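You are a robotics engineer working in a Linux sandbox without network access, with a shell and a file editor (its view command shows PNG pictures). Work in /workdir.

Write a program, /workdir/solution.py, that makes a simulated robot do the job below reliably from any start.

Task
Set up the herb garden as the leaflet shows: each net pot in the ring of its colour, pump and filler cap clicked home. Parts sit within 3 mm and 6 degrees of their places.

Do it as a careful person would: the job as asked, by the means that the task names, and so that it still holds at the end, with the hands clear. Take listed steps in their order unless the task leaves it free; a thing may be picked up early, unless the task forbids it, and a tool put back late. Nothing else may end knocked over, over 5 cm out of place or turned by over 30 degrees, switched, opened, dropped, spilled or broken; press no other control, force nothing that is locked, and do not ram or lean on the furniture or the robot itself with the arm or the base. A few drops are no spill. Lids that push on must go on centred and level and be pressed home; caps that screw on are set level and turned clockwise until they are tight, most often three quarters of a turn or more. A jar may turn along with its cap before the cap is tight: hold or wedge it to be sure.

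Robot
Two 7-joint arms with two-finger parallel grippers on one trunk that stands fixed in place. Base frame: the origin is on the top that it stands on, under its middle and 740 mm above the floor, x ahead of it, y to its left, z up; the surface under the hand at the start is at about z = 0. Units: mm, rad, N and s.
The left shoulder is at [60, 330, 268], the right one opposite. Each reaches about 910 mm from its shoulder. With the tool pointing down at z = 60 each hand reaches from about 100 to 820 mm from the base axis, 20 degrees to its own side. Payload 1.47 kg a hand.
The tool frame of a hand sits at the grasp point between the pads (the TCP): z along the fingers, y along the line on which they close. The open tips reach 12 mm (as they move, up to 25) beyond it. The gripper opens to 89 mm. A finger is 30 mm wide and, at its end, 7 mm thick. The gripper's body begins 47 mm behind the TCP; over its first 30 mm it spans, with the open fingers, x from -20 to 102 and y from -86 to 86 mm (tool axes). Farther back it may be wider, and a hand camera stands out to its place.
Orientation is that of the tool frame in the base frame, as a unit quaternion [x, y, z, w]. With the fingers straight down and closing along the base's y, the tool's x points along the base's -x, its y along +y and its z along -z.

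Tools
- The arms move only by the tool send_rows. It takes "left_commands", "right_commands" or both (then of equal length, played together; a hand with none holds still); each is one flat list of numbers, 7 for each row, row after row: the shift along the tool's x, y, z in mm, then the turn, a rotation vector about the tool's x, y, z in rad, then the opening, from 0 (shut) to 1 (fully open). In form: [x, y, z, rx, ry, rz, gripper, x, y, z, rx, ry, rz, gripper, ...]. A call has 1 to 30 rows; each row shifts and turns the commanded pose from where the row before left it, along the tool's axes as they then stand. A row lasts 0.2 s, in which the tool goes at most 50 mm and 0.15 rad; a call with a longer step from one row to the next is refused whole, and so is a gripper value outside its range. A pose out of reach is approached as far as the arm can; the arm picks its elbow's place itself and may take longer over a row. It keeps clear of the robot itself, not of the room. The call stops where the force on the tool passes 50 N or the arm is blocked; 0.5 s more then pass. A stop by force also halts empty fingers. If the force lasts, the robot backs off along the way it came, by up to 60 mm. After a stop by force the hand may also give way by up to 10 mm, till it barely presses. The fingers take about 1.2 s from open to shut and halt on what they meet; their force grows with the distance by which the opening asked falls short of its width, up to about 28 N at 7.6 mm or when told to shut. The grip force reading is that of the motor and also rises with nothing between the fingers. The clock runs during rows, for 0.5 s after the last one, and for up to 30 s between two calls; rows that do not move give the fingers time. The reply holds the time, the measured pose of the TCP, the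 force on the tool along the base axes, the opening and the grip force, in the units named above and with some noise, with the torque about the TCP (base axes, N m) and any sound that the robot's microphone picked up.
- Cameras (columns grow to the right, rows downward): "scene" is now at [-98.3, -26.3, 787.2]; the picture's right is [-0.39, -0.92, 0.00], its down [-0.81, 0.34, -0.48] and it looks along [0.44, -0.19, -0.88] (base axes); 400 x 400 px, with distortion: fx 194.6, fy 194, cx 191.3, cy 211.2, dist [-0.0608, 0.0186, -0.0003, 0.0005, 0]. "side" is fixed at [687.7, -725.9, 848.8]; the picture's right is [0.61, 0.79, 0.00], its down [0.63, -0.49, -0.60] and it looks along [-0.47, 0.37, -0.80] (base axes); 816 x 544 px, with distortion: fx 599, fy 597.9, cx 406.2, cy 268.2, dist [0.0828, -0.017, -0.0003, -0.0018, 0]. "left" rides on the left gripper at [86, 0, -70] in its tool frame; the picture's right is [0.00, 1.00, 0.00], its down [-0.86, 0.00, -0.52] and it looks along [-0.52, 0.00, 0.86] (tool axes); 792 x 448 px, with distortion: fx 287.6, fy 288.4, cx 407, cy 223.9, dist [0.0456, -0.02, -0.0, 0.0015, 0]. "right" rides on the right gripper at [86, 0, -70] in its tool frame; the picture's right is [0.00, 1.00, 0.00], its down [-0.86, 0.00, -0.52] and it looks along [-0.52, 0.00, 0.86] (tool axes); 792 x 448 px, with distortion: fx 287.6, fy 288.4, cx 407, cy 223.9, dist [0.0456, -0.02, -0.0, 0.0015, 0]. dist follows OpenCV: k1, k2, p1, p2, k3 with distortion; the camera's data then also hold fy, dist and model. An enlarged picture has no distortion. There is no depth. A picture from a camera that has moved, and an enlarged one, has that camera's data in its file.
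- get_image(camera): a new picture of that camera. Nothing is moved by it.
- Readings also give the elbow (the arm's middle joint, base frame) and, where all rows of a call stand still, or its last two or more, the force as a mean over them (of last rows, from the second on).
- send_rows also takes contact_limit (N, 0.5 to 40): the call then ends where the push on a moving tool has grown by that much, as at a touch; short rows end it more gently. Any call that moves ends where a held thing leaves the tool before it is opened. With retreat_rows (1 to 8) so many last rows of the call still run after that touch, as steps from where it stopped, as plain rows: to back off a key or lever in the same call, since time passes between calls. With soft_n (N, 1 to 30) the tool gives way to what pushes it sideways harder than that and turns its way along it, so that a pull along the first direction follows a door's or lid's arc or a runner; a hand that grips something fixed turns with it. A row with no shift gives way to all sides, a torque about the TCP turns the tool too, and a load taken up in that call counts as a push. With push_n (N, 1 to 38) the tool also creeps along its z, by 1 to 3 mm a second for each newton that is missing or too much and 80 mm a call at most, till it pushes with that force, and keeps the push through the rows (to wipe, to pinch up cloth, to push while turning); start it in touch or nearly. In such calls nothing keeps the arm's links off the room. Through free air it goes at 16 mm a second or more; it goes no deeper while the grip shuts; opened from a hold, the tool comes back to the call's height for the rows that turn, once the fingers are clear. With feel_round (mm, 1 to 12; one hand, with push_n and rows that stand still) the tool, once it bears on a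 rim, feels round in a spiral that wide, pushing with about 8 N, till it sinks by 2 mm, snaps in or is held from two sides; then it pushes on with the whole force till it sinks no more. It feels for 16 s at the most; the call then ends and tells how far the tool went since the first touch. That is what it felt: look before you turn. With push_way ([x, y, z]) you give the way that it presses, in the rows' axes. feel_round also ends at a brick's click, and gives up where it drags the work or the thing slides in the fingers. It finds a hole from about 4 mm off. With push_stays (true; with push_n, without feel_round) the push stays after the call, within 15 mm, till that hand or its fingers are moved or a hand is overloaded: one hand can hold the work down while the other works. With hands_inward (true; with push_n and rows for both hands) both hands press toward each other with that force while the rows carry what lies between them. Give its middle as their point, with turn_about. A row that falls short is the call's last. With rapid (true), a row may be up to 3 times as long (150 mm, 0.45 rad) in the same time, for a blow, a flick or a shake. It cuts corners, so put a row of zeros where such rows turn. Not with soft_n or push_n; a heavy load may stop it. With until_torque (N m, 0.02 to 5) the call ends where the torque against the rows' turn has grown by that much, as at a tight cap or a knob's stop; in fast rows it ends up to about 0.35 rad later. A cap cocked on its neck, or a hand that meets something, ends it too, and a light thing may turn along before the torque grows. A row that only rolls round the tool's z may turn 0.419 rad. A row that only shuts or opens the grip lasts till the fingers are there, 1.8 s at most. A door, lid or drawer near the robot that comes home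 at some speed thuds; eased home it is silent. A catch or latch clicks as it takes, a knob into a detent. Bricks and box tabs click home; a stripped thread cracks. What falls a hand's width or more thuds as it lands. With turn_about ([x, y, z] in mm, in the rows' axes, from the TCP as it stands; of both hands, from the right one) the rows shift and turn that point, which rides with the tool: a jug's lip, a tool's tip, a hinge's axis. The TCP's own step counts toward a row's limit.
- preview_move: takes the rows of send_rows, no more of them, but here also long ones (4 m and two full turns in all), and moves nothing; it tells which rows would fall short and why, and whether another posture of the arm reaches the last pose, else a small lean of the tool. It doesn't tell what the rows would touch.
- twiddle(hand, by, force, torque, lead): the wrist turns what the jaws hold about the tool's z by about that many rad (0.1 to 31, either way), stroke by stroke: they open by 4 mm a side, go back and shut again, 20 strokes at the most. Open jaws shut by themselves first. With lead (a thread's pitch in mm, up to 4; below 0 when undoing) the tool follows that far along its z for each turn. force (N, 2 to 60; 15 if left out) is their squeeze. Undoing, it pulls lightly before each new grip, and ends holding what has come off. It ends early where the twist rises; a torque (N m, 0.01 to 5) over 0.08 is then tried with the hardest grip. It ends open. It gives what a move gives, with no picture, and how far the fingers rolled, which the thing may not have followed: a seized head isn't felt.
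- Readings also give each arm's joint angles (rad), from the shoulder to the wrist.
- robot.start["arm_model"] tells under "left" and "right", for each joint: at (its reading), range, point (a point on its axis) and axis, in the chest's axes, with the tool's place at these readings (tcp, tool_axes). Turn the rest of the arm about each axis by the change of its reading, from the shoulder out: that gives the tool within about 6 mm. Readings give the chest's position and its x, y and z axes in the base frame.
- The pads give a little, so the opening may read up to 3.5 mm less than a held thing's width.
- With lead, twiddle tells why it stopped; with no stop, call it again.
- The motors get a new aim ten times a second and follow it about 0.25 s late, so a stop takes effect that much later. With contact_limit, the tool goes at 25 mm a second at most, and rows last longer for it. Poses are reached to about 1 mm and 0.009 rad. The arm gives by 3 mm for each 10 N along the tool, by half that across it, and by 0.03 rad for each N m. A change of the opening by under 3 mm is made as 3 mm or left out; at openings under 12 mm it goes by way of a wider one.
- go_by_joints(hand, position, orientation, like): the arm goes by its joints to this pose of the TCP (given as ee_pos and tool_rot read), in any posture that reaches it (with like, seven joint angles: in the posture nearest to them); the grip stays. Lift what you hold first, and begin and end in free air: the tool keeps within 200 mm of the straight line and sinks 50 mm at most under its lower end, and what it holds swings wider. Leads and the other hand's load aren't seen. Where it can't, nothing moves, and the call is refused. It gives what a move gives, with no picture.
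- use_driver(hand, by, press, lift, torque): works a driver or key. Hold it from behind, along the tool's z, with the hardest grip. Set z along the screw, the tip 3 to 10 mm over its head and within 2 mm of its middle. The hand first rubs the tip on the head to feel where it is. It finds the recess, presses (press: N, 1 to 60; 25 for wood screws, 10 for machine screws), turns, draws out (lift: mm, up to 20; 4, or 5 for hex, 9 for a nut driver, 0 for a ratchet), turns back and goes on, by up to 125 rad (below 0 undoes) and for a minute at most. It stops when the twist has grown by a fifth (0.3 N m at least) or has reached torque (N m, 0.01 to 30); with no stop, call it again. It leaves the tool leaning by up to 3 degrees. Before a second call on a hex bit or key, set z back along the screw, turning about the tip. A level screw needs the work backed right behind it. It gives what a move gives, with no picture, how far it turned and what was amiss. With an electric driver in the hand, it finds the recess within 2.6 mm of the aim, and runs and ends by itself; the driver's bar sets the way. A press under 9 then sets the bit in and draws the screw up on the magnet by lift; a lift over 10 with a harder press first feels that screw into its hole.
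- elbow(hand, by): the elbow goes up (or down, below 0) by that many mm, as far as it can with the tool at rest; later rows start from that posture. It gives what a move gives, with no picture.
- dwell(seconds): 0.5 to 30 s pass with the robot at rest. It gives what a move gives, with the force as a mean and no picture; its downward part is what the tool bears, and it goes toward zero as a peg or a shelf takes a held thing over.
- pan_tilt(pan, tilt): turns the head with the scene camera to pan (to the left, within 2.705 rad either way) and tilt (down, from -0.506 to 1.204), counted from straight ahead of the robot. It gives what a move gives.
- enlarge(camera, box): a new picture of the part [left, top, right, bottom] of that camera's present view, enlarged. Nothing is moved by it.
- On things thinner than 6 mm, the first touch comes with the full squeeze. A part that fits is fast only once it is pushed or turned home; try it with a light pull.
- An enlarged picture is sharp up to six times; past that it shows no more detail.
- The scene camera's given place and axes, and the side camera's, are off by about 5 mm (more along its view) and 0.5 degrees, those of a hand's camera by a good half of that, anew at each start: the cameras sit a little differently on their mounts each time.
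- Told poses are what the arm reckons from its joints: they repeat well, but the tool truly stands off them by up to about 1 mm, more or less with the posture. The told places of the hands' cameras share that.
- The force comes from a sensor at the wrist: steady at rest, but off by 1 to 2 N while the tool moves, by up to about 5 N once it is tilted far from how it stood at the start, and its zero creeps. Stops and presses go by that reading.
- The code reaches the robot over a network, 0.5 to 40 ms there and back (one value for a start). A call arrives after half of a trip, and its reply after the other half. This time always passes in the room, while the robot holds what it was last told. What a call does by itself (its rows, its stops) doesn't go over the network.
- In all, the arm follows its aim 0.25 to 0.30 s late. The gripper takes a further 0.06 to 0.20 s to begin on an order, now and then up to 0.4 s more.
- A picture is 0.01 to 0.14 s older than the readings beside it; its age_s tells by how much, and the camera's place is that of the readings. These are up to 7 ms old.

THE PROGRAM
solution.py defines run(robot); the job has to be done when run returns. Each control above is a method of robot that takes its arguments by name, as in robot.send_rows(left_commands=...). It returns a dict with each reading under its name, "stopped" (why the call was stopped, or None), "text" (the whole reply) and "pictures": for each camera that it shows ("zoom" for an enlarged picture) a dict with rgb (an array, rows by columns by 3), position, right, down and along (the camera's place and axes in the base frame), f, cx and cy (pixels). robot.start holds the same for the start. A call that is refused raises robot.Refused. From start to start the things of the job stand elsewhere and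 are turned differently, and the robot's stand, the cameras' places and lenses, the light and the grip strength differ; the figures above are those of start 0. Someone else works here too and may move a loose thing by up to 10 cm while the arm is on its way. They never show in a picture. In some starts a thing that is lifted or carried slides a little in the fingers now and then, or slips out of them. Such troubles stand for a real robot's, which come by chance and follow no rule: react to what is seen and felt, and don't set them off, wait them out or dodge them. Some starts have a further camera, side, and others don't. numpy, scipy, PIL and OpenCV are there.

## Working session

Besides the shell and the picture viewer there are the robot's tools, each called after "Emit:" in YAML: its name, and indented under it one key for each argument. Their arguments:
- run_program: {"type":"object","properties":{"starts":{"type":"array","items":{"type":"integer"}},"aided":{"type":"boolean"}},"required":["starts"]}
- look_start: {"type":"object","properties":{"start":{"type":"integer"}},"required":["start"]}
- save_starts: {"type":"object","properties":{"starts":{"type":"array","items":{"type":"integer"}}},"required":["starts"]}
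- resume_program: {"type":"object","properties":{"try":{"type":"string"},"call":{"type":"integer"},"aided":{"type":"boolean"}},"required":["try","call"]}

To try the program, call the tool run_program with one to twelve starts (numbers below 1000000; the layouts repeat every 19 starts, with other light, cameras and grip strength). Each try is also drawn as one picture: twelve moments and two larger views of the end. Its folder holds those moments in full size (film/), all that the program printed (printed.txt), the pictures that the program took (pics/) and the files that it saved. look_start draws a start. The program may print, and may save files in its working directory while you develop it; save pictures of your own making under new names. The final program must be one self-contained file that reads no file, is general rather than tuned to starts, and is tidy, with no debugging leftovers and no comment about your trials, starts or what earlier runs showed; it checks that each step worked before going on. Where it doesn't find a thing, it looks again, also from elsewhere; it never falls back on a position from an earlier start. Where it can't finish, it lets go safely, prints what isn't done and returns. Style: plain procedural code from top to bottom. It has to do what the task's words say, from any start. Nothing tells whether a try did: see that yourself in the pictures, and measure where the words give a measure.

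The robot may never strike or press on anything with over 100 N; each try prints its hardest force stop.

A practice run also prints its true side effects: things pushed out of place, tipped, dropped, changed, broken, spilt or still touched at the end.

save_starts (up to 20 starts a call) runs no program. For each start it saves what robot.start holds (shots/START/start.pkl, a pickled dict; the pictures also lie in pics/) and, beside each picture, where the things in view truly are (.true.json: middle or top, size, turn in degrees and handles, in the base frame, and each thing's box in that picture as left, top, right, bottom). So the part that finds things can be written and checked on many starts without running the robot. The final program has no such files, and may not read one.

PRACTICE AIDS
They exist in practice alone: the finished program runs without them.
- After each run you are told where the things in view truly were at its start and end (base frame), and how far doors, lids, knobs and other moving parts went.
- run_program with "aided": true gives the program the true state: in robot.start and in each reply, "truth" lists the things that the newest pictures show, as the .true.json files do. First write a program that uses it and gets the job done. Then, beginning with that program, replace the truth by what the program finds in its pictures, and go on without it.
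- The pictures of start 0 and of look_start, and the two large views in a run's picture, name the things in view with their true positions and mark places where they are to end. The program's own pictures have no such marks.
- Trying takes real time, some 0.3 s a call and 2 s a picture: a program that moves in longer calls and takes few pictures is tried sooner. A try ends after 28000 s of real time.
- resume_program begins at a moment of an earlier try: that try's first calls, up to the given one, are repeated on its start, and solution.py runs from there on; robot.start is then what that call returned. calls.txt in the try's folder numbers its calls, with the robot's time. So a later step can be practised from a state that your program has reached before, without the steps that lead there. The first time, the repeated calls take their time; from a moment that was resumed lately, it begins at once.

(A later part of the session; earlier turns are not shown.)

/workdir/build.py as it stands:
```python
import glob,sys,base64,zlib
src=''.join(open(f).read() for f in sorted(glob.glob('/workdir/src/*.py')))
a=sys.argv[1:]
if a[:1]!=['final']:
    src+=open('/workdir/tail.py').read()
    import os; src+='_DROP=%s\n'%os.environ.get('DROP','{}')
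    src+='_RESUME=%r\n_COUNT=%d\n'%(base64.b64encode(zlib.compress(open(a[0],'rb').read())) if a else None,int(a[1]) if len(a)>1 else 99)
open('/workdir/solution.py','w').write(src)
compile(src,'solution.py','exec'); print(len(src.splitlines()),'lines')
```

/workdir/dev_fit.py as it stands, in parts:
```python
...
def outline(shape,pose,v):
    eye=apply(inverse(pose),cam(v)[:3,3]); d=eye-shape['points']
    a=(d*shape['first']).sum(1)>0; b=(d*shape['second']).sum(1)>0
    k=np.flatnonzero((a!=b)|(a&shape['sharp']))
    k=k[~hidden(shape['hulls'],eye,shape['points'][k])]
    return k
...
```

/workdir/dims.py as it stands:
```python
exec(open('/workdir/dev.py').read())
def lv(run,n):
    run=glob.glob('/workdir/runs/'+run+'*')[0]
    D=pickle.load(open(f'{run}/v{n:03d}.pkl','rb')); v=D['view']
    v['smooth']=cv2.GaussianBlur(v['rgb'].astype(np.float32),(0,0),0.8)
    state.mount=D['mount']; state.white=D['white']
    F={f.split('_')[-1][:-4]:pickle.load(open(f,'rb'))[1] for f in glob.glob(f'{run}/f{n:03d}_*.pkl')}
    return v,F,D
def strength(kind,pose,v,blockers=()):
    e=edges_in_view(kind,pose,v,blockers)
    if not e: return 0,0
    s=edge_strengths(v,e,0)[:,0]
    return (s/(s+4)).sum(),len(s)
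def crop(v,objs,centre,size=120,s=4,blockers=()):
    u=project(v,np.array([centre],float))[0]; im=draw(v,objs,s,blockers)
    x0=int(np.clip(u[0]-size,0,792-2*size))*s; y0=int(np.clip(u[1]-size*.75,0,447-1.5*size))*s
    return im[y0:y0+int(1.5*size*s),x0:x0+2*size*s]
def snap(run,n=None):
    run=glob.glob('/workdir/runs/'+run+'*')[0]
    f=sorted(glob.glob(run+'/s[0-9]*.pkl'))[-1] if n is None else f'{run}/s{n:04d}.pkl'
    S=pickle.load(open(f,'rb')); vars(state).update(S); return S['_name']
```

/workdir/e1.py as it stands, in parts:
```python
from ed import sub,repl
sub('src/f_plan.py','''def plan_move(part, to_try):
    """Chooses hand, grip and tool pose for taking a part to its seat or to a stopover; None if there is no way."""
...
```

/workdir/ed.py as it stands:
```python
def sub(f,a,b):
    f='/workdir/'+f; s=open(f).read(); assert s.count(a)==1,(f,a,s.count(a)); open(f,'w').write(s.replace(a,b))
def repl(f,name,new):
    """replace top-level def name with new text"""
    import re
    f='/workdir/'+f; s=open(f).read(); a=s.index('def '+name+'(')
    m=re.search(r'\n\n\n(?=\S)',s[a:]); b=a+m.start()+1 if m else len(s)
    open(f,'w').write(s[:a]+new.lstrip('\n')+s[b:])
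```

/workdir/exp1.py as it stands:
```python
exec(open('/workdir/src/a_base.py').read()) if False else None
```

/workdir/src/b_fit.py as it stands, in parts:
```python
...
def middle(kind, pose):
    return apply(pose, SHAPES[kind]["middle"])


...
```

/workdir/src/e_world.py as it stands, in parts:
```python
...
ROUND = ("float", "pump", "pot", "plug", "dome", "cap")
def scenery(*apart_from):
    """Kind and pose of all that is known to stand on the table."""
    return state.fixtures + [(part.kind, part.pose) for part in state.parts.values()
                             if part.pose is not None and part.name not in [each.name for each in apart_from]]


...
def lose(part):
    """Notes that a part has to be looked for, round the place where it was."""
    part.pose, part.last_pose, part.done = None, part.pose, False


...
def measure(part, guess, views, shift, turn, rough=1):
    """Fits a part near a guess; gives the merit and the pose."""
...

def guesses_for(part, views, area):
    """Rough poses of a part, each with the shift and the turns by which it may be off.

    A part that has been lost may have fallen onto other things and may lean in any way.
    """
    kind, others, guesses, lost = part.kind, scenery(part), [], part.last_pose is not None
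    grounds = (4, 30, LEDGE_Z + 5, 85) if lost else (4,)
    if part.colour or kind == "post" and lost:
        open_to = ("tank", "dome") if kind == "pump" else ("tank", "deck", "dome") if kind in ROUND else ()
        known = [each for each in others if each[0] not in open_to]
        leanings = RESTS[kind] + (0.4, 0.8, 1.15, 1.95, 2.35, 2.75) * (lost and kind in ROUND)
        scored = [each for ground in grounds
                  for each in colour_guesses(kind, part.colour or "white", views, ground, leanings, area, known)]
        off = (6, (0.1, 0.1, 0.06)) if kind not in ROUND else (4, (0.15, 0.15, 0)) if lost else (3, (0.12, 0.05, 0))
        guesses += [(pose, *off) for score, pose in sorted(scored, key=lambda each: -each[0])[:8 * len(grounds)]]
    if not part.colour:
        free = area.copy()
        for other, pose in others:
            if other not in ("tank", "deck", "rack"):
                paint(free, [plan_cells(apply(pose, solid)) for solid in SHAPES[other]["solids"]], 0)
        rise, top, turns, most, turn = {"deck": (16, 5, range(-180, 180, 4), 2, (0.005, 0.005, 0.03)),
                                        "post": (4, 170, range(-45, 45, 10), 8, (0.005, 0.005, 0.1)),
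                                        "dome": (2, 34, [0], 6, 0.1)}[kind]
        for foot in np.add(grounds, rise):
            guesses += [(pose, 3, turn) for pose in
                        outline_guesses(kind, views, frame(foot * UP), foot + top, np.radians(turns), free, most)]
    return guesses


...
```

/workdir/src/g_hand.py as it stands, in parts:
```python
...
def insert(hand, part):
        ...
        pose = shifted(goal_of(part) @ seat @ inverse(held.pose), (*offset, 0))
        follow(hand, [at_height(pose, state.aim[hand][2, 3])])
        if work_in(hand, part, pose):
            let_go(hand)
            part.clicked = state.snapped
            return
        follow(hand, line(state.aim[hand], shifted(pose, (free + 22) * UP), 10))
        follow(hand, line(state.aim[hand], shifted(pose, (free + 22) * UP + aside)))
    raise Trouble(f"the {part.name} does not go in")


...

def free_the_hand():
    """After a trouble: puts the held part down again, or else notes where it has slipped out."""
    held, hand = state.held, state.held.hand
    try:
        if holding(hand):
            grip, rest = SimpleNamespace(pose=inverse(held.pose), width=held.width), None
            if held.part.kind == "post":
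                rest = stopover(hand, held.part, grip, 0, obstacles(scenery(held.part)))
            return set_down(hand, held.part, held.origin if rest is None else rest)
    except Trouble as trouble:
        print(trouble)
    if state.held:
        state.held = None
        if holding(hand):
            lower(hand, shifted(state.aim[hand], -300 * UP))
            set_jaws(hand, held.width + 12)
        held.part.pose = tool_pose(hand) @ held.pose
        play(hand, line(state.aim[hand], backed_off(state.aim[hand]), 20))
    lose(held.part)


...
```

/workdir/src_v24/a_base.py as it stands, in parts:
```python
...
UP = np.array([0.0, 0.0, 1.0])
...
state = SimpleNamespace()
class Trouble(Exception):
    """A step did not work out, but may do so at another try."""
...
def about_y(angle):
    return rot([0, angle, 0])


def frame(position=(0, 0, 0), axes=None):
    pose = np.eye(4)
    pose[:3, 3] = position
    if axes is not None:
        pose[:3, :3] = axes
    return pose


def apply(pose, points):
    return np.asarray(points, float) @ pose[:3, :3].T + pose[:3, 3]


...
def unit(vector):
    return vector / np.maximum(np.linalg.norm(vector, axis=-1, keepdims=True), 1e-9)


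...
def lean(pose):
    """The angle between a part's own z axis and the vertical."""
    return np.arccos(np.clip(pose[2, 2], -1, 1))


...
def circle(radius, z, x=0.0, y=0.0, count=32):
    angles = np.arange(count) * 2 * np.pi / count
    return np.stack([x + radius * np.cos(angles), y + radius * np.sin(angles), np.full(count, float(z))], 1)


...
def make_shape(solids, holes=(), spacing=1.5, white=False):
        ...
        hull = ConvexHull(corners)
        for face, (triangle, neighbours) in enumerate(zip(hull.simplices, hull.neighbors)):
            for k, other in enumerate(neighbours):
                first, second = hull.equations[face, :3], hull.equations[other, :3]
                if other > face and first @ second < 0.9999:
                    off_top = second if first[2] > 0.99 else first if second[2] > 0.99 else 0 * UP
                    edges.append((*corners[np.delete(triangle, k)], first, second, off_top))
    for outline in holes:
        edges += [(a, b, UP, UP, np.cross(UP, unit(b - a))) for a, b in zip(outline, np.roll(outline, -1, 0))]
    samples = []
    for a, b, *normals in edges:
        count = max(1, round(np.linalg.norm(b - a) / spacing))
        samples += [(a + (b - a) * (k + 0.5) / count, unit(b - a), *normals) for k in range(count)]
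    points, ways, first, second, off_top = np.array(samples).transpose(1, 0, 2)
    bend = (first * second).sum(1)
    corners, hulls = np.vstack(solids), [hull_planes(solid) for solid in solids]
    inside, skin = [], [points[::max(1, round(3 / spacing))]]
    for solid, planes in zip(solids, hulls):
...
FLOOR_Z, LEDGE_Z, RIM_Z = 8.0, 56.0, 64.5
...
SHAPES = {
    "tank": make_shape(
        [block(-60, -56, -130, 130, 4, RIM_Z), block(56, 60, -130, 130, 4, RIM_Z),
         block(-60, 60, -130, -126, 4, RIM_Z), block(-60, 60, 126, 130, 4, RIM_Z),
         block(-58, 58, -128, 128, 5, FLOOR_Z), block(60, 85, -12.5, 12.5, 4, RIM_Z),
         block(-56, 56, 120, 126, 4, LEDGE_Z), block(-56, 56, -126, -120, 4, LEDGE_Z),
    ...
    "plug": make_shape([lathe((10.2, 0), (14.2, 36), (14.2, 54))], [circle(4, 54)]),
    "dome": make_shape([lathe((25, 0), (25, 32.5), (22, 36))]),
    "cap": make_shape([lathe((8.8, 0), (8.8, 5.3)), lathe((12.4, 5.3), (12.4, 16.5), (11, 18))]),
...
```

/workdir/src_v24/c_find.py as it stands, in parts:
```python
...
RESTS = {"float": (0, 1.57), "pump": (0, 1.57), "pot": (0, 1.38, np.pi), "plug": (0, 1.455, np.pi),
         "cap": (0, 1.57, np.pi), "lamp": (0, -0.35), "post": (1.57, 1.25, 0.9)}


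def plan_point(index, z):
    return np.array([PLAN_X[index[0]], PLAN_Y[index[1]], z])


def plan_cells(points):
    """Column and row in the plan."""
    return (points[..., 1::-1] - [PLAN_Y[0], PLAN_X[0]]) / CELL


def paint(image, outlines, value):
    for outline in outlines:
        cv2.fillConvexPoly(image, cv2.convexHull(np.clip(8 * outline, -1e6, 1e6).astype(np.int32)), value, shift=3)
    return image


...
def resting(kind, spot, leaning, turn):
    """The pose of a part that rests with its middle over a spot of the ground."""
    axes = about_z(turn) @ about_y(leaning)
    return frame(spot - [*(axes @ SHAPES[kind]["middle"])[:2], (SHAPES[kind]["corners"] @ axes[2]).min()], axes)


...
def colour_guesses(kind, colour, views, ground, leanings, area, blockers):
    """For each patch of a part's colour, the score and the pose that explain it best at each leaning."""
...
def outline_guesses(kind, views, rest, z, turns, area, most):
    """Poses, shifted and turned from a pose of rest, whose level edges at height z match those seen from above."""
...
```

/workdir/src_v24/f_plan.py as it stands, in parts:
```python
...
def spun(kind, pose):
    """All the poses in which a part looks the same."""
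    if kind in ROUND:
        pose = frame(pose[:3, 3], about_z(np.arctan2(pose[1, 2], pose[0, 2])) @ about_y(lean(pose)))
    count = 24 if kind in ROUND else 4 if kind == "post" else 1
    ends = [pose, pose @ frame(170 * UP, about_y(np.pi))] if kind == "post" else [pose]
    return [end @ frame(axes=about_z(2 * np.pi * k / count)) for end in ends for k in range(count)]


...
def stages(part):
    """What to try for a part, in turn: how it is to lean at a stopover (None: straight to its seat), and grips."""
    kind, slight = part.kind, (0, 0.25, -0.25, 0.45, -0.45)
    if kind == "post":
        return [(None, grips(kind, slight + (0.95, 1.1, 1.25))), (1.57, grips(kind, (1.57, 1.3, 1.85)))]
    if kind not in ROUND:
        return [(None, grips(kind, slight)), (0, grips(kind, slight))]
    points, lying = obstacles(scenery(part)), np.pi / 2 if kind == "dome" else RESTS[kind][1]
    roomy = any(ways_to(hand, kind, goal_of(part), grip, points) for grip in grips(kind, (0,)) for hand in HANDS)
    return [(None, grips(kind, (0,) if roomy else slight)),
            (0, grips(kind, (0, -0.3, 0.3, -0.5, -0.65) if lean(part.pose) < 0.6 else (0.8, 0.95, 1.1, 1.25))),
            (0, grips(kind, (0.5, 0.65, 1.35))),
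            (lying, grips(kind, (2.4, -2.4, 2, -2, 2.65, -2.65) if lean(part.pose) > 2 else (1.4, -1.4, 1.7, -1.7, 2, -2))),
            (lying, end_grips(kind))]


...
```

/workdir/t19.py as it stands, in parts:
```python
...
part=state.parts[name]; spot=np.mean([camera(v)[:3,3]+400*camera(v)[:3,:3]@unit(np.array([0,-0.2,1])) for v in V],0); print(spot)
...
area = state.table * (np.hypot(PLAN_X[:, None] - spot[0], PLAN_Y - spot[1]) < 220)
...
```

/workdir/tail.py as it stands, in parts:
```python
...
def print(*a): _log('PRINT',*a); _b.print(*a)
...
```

View /workdir/pics/a.png

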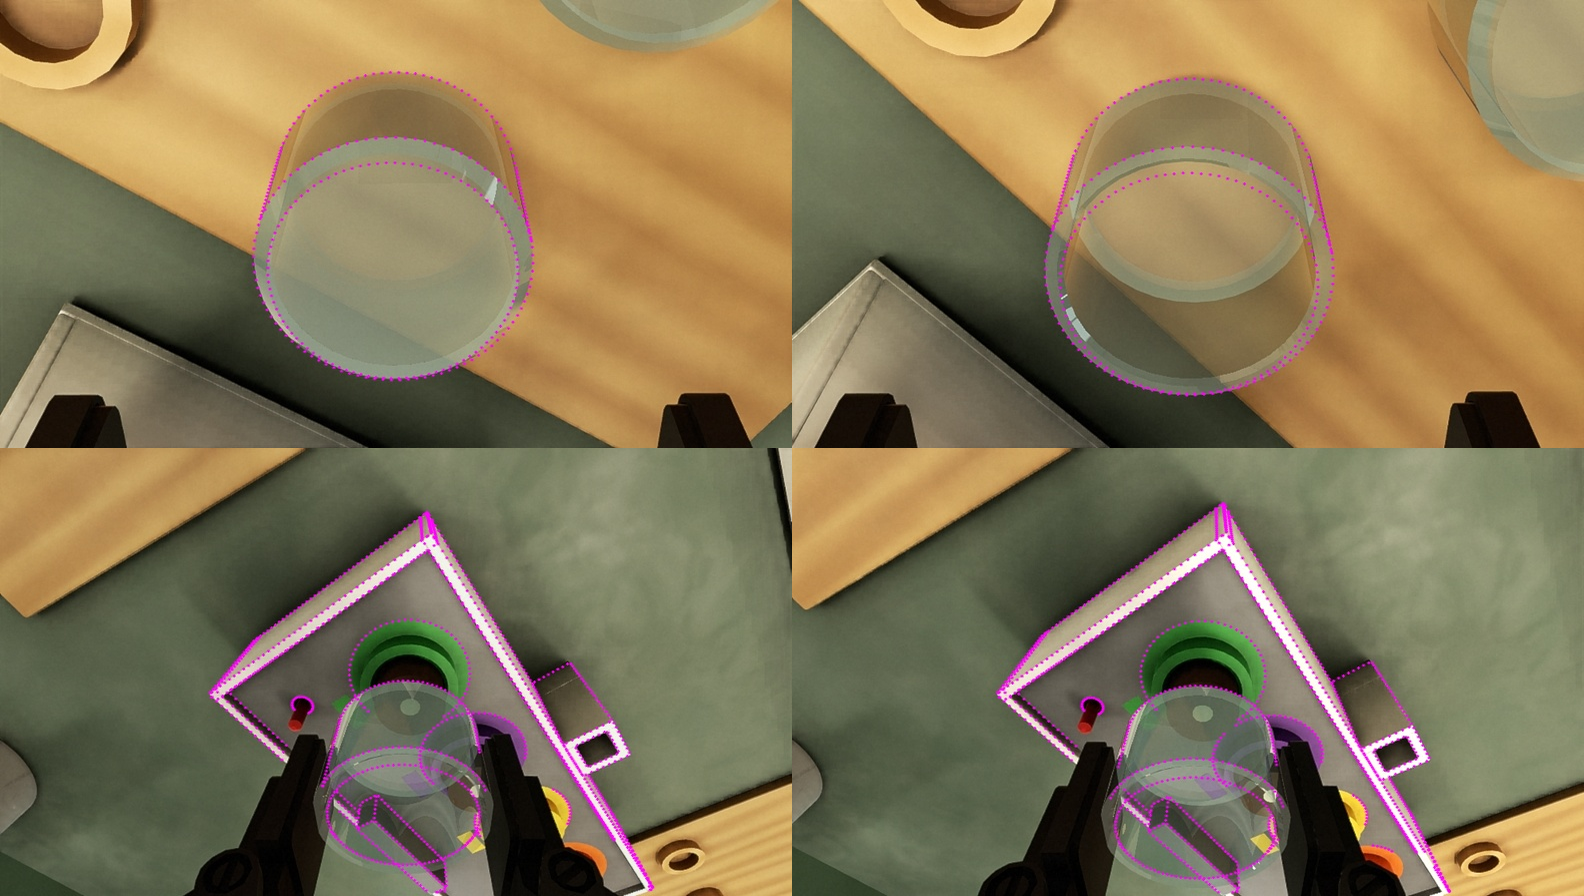

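```bash
cd /workdir; cat > e2.py <<'E'
from ed import sub,repl
sub('src/a_base.py','''        edges += [(a, b, UP, UP, np.cross(UP, unit(b - a))) for a, b in zip(outline, np.roll(outline, -1, 0))]
''','''        facing = -UP if outline[0, 2] == np.vstack(solids)[:, 2].min() else UP
        edges += [(a, b, facing, facing, np.cross(UP, unit(b - a))) for a, b in zip(outline, np.roll(outline, -1, 0))]
''')
sub('src/a_base.py','''(25, 32.5), (22, 36))]),''','''(25, 32.5), (22, 36))], [circle(22.5, 0)]),''')
sub('src/c_find.py','''"cap": (0, 1.57, np.pi), "lamp"''','''"dome": (0, 1.57, np.pi), "cap": (0, 1.57, np.pi), "lamp"''')
sub('src/f_plan.py','''np.pi / 2 if kind == "dome" else RESTS[kind][1]''','''RESTS[kind][1]''')
sub('src/f_plan.py','''[pose, pose @ frame(170 * UP, about_y(np.pi))] if''','''[pose, end_over_end(kind, pose)] if''')
repl('src/e_world.py','guesses_for','''def end_over_end(kind, pose):
    return pose @ frame(2 * SHAPES[kind]["middle"], about_y(np.pi))


def guesses_by_colour(part, views, area, grounds):
    kind, lost = part.kind, part.last_pose is not None
    open_to = ("tank", "dome") if kind == "pump" else ("tank", "deck", "dome") if kind in ROUND else ()
    known = [each for each in scenery(part) if each[0] not in open_to]
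    leanings = RESTS[kind] + (0.4, 0.8, 1.15, 1.95, 2.35, 2.75) * (lost and kind in ROUND)
    scored = [each for ground in grounds
              for each in colour_guesses(kind, part.colour or "white", views, ground, leanings, area, known)]
    off = (6, (0.1, 0.1, 0.06)) if kind not in ROUND else (4, (0.15, 0.15, 0)) if lost else (3, (0.12, 0.05, 0))
    return [(pose, *off) for _, pose in sorted(scored, key=lambda each: -each[0])[:8 * len(grounds)]]


def guesses_by_outline(part, views, area, grounds):
    kind, lost, free, guesses = part.kind, part.last_pose is not None, area.copy(), []
    for other, pose in scenery(part):
        if other not in ("tank", "deck", "rack"):
            paint(free, [plan_cells(apply(pose, solid)) for solid in SHAPES[other]["solids"]], 0)
    for ground, (leaning, rise, level, turns, most, turn) in product(grounds, OUTLINES[kind][:None if lost else 1]):
        rest = resting(kind, (ground + rise) * UP, leaning, 0)
        for pose in outline_guesses(kind, views, rest, ground + rise + level, np.radians(turns), free, most):
            guesses += [(pose, 3, turn)] + [(end_over_end(kind, pose), 3, turn)] * (lost and kind == "dome")
    return guesses


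def guesses_for(part, views, area):
    """Rough poses of a part, each with the shift and the turns by which it may be off.

    A part that has been lost may have fallen onto other things and may lean in any way.
    """
    lost, guesses = part.last_pose is not None, []
    grounds = (4, 30, LEDGE_Z + 5, 85) if lost else (4,)
    if part.colour or part.kind == "post" and lost:
        guesses += guesses_by_colour(part, views, area, grounds)
    if not part.colour:
        guesses += guesses_by_outline(part, views, area, grounds)
    return guesses
''')
sub('src/c_find.py','''

def plan_point(''','''# The parts without a colour of their own are found by their level edges. For each way of resting, the usual one
# first: the lean, the height of the foot above the ground and of those edges above the foot, the turns to try
# (degrees), the number of guesses, and by how much each may be turned.
OUTLINES = {"deck": [(0, 16, 5, range(-180, 180, 4), 2, (0.005, 0.005, 0.03)),
                     (0, 0, 5, range(-180, 180, 4), 2, (0.1, 0.1, 0.05))],
            "post": [(0, 4, 170, range(-45, 45, 10), 8, (0.005, 0.005, 0.1))],
            "dome": [(0, 2, 34, [0], 6, 0.1), (1.57, 2, 25, range(0, 180, 10), 6, 0.1)]}


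def plan_point(''')
sub('src/g_hand.py','''    raise Trouble(f"the {part.name} does not go in")''','''    free_the_hand()
    lose(part)
    raise Trouble(f"the {part.name} does not go in")''')
sub('src/e_world.py','''    part.pose, part.last_pose, part.done = None, part.pose, False''','''    if part.pose is not None:
        part.pose, part.last_pose, part.done = None, part.pose, False''')
E
python e2.py; sed -n '/^RESTS/,/^def plan_point/p' src/c_find.py; cat t19.py
```

```text
RESTS = {"float": (0, 1.57), "pump": (0, 1.57), "pot": (0, 1.38, np.pi), "plug": (0, 1.455, np.pi),
         "dome": (0, 1.57, np.pi), "cap": (0, 1.57, np.pi), "lamp": (0, -0.35), "post": (1.57, 1.25, 0.9)}
# The parts without a colour of their own are found by their level edges. For each way of resting, the usual one
# first: the lean, the height of the foot above the ground and of those edges above the foot, the turns to try
# (degrees), the number of guesses, and by how much each may be turned.
OUTLINES = {"deck": [(0, 16, 5, range(-180, 180, 4), 2, (0.005, 0.005, 0.03)),
                     (0, 0, 5, range(-180, 180, 4), 2, (0.1, 0.1, 0.05))],
            "post": [(0, 4, 170, range(-45, 45, 10), 8, (0.005, 0.005, 0.1))],
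            "dome": [(0, 2, 34, [0], 6, 0.1), (1.57, 2, 25, range(0, 180, 10), 6, 0.1)]}


def plan_point(index, z):
exec(open('dims.py').read())
import sys
run,sn,name=sys.argv[1],int(sys.argv[2]),sys.argv[3]; ns=[int(x) for x in sys.argv[4:]]
snap(run,sn); 
V=[lv(run,n) for n in ns]; D=V[0][2]; V=[v[0] for v in V]
part=state.parts[name]; spot=np.mean([camera(v)[:3,3]+400*camera(v)[:3,:3]@unit(np.array([0,-0.2,1])) for v in V],0); print(spot)
part.pose=frame(spot); lose(part)
area = state.table * (np.hypot(PLAN_X[:, None] - spot[0], PLAN_Y - spot[1]) < 220)
t=time.time(); G=guesses_for(part,V,area); print(time.time()-t)
R=[]
for g,sh,tu in G:
    s,p=measure(part,g,V,sh,tu,rough=2); bl=in_the_way(part.kind,p,V,scenery(part))
    R.append((edge_support(part.kind,p,V,bl),s,p,g))
print(time.time()-t)
R.sort(key=lambda r:-r[0])
for e,s,p,g in R[:8]: print(round(e,2),round(s,2),middle(part.kind,p).round(1),'lean %.2f'%lean(p),'from',middle(part.kind,g).round(),'%.2f'%lean(g))
p=max(R,key=lambda r:(r[1],r[0]))[2]
show([crop(v,[(part.kind,p)],middle(part.kind,p),size=60,s=4) for v in V],3)
```

```bash
cd /workdir; python build.py >/dev/null; head -20 dev.py; python t19.py 031_start8 380 "dome 1" 71 72 73; python t19.py 031_start8 380 "dome 1" 74 75 76
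```

```text
import glob, pickle, time, json
for _f in sorted(glob.glob('/workdir/src/*.py')): exec(compile(open(_f).read(),_f,'exec'))
from PIL import Image
def reset():
    s=pickle.load(open('/workdir/shots/0/start.pkl','rb'))
    state.mount={h:np.eye(4) for h in HANDS}
    c=frame([86,0,-70],Rotation.from_matrix(np.array([[0,1,0],[-0.8571,0,-0.5151],[-0.5151,0,0.8571]]).T).as_matrix())
    state.camera_on_tool={h:c for h in HANDS}
def truth(i):
    T={}
    for f in glob.glob(f'/workdir/shots/{i%19}/pics/*.true.json'):
        for t in json.load(open(f))['things']: T[(t['name'],tuple(t['centre']))]=t
    return list(T.values())
def draw(v,objs,s=1,blockers=()):
    im=cv2.resize(v['rgb'],None,fx=s,fy=s,interpolation=cv2.INTER_CUBIC)
    for kind,pose in objs:
        e=edges_in_view(kind,pose,v,blockers)
        if e:
            for u in (e['pixels']+0.5)*s-0.5: cv2.circle(im,(int(round(u[0]*8)),int(round(u[1]*8))),5,(255,0,255),-1,cv2.LINE_AA,3)
    return im
[ 353.06747422 -297.02997633   34.8047242 ]
2.088899612426758
9.415511846542358
0.72 1.72 [ 334.5 -374.    29.7] lean 0.02 from [ 334. -376.   24.] 0.00
0.72 1.72 [ 334.5 -373.9   25.8] lean 3.13 from [ 334. -376.   24.] 3.14
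0.5 1.5 [ 369.  -182.6   32.1] lean 1.34 from [ 380. -188.   31.] 1.57
0.47 1.47 [ 336.9 -373.3   38.2] lean 0.07 from [ 344. -368.   50.] 0.00
0.46 1.46 [ 336.9 -373.4   37.8] lean 3.06 from [ 344. -368.   50.] 3.14
0.42 0 [ 339.6 -108.8  104. ] lean 0.09 from [ 344. -108.  105.] 0.00
0.37 0 [ 386.5 -181.7   55. ] lean 1.55 from [ 386. -184.   57.] 1.57
0.37 0 [ 342.9 -114.2   85.6] lean 0.03 from [ 342. -112.   81.] 0.00
[ 299.99834245 -371.43863405 -101.57408741]
2.216728687286377
8.600934028625488
0.64 1.64 [ 334.8 -374.    29.7] lean 0.01 from [ 334. -374.   24.] 0.00
0.63 1.63 [ 334.8 -374.    26.1] lean 3.13 from [ 334. -374.   24.] 3.14
0.61 1.61 [ 335.  -374.1   31.1] lean 0.01 from [ 344. -376.   50.] 0.00
0.44 1.44 [ 335.5 -374.    32.2] lean 3.12 from [ 344. -376.   50.] 3.14
0.33 0 [ 180.8 -383.5  109.9] lean 2.75 from [ 190. -384.  105.] 3.14
0.33 0 [ 126.1 -309.1   47.8] lean 2.78 from [ 126. -316.   50.] 3.14
0.33 0 [ 156.9 -377.1   85.5] lean 2.79 from [ 158. -374.   81.] 3.14
0.32 0 [ 168.4 -317.6   86.5] lean 0.27 from [ 174. -316.   81.] 0.00
```

```bash
cd /workdir; cat > t29.py <<'E'
exec(open('dims.py').read())
snap('031_start8',380); part=state.parts['dome 1']; ims=[]
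for n,c in ((77,(334.4,-373.8,8)),(75,(334.4,-373.8,8)),(70,(320,-376,8))):
    v,F,D=lv('031_start8',n); part.pose=frame(c)
    for g in (frame(c),end_over_end('dome',frame(c))):
        s,p=measure(part,g,[v],(2,2,.5),0.02,rough=2); print(n,round(s,2),middle('dome',p).round(1),round(lean(p),2))
        ims.append(cv2.resize(crop(v,[('dome',p)],middle('dome',p),size=200 if n!=75 else 90,s=3),(600,450),interpolation=cv2.INTER_AREA))
cv2.imwrite('pics/a.png',np.vstack([np.hstack(ims[0::2]),np.hstack(ims[1::2])])[...,::-1])
E
python t29.py
```

```text
77 1.63 [ 334.5 -373.9   25.2] 0.01
77 1.82 [ 334.3 -373.7   26.1] 3.14
75 1.56 [ 334.1 -373.8   26.5] 0.01
75 1.69 [ 334.6 -373.9   25.5] 3.13
70 1.88 [ 320.4 -376.1   26.1] 0.01
70 1.5 [ 320.5 -376.1   25.7] 3.11
```

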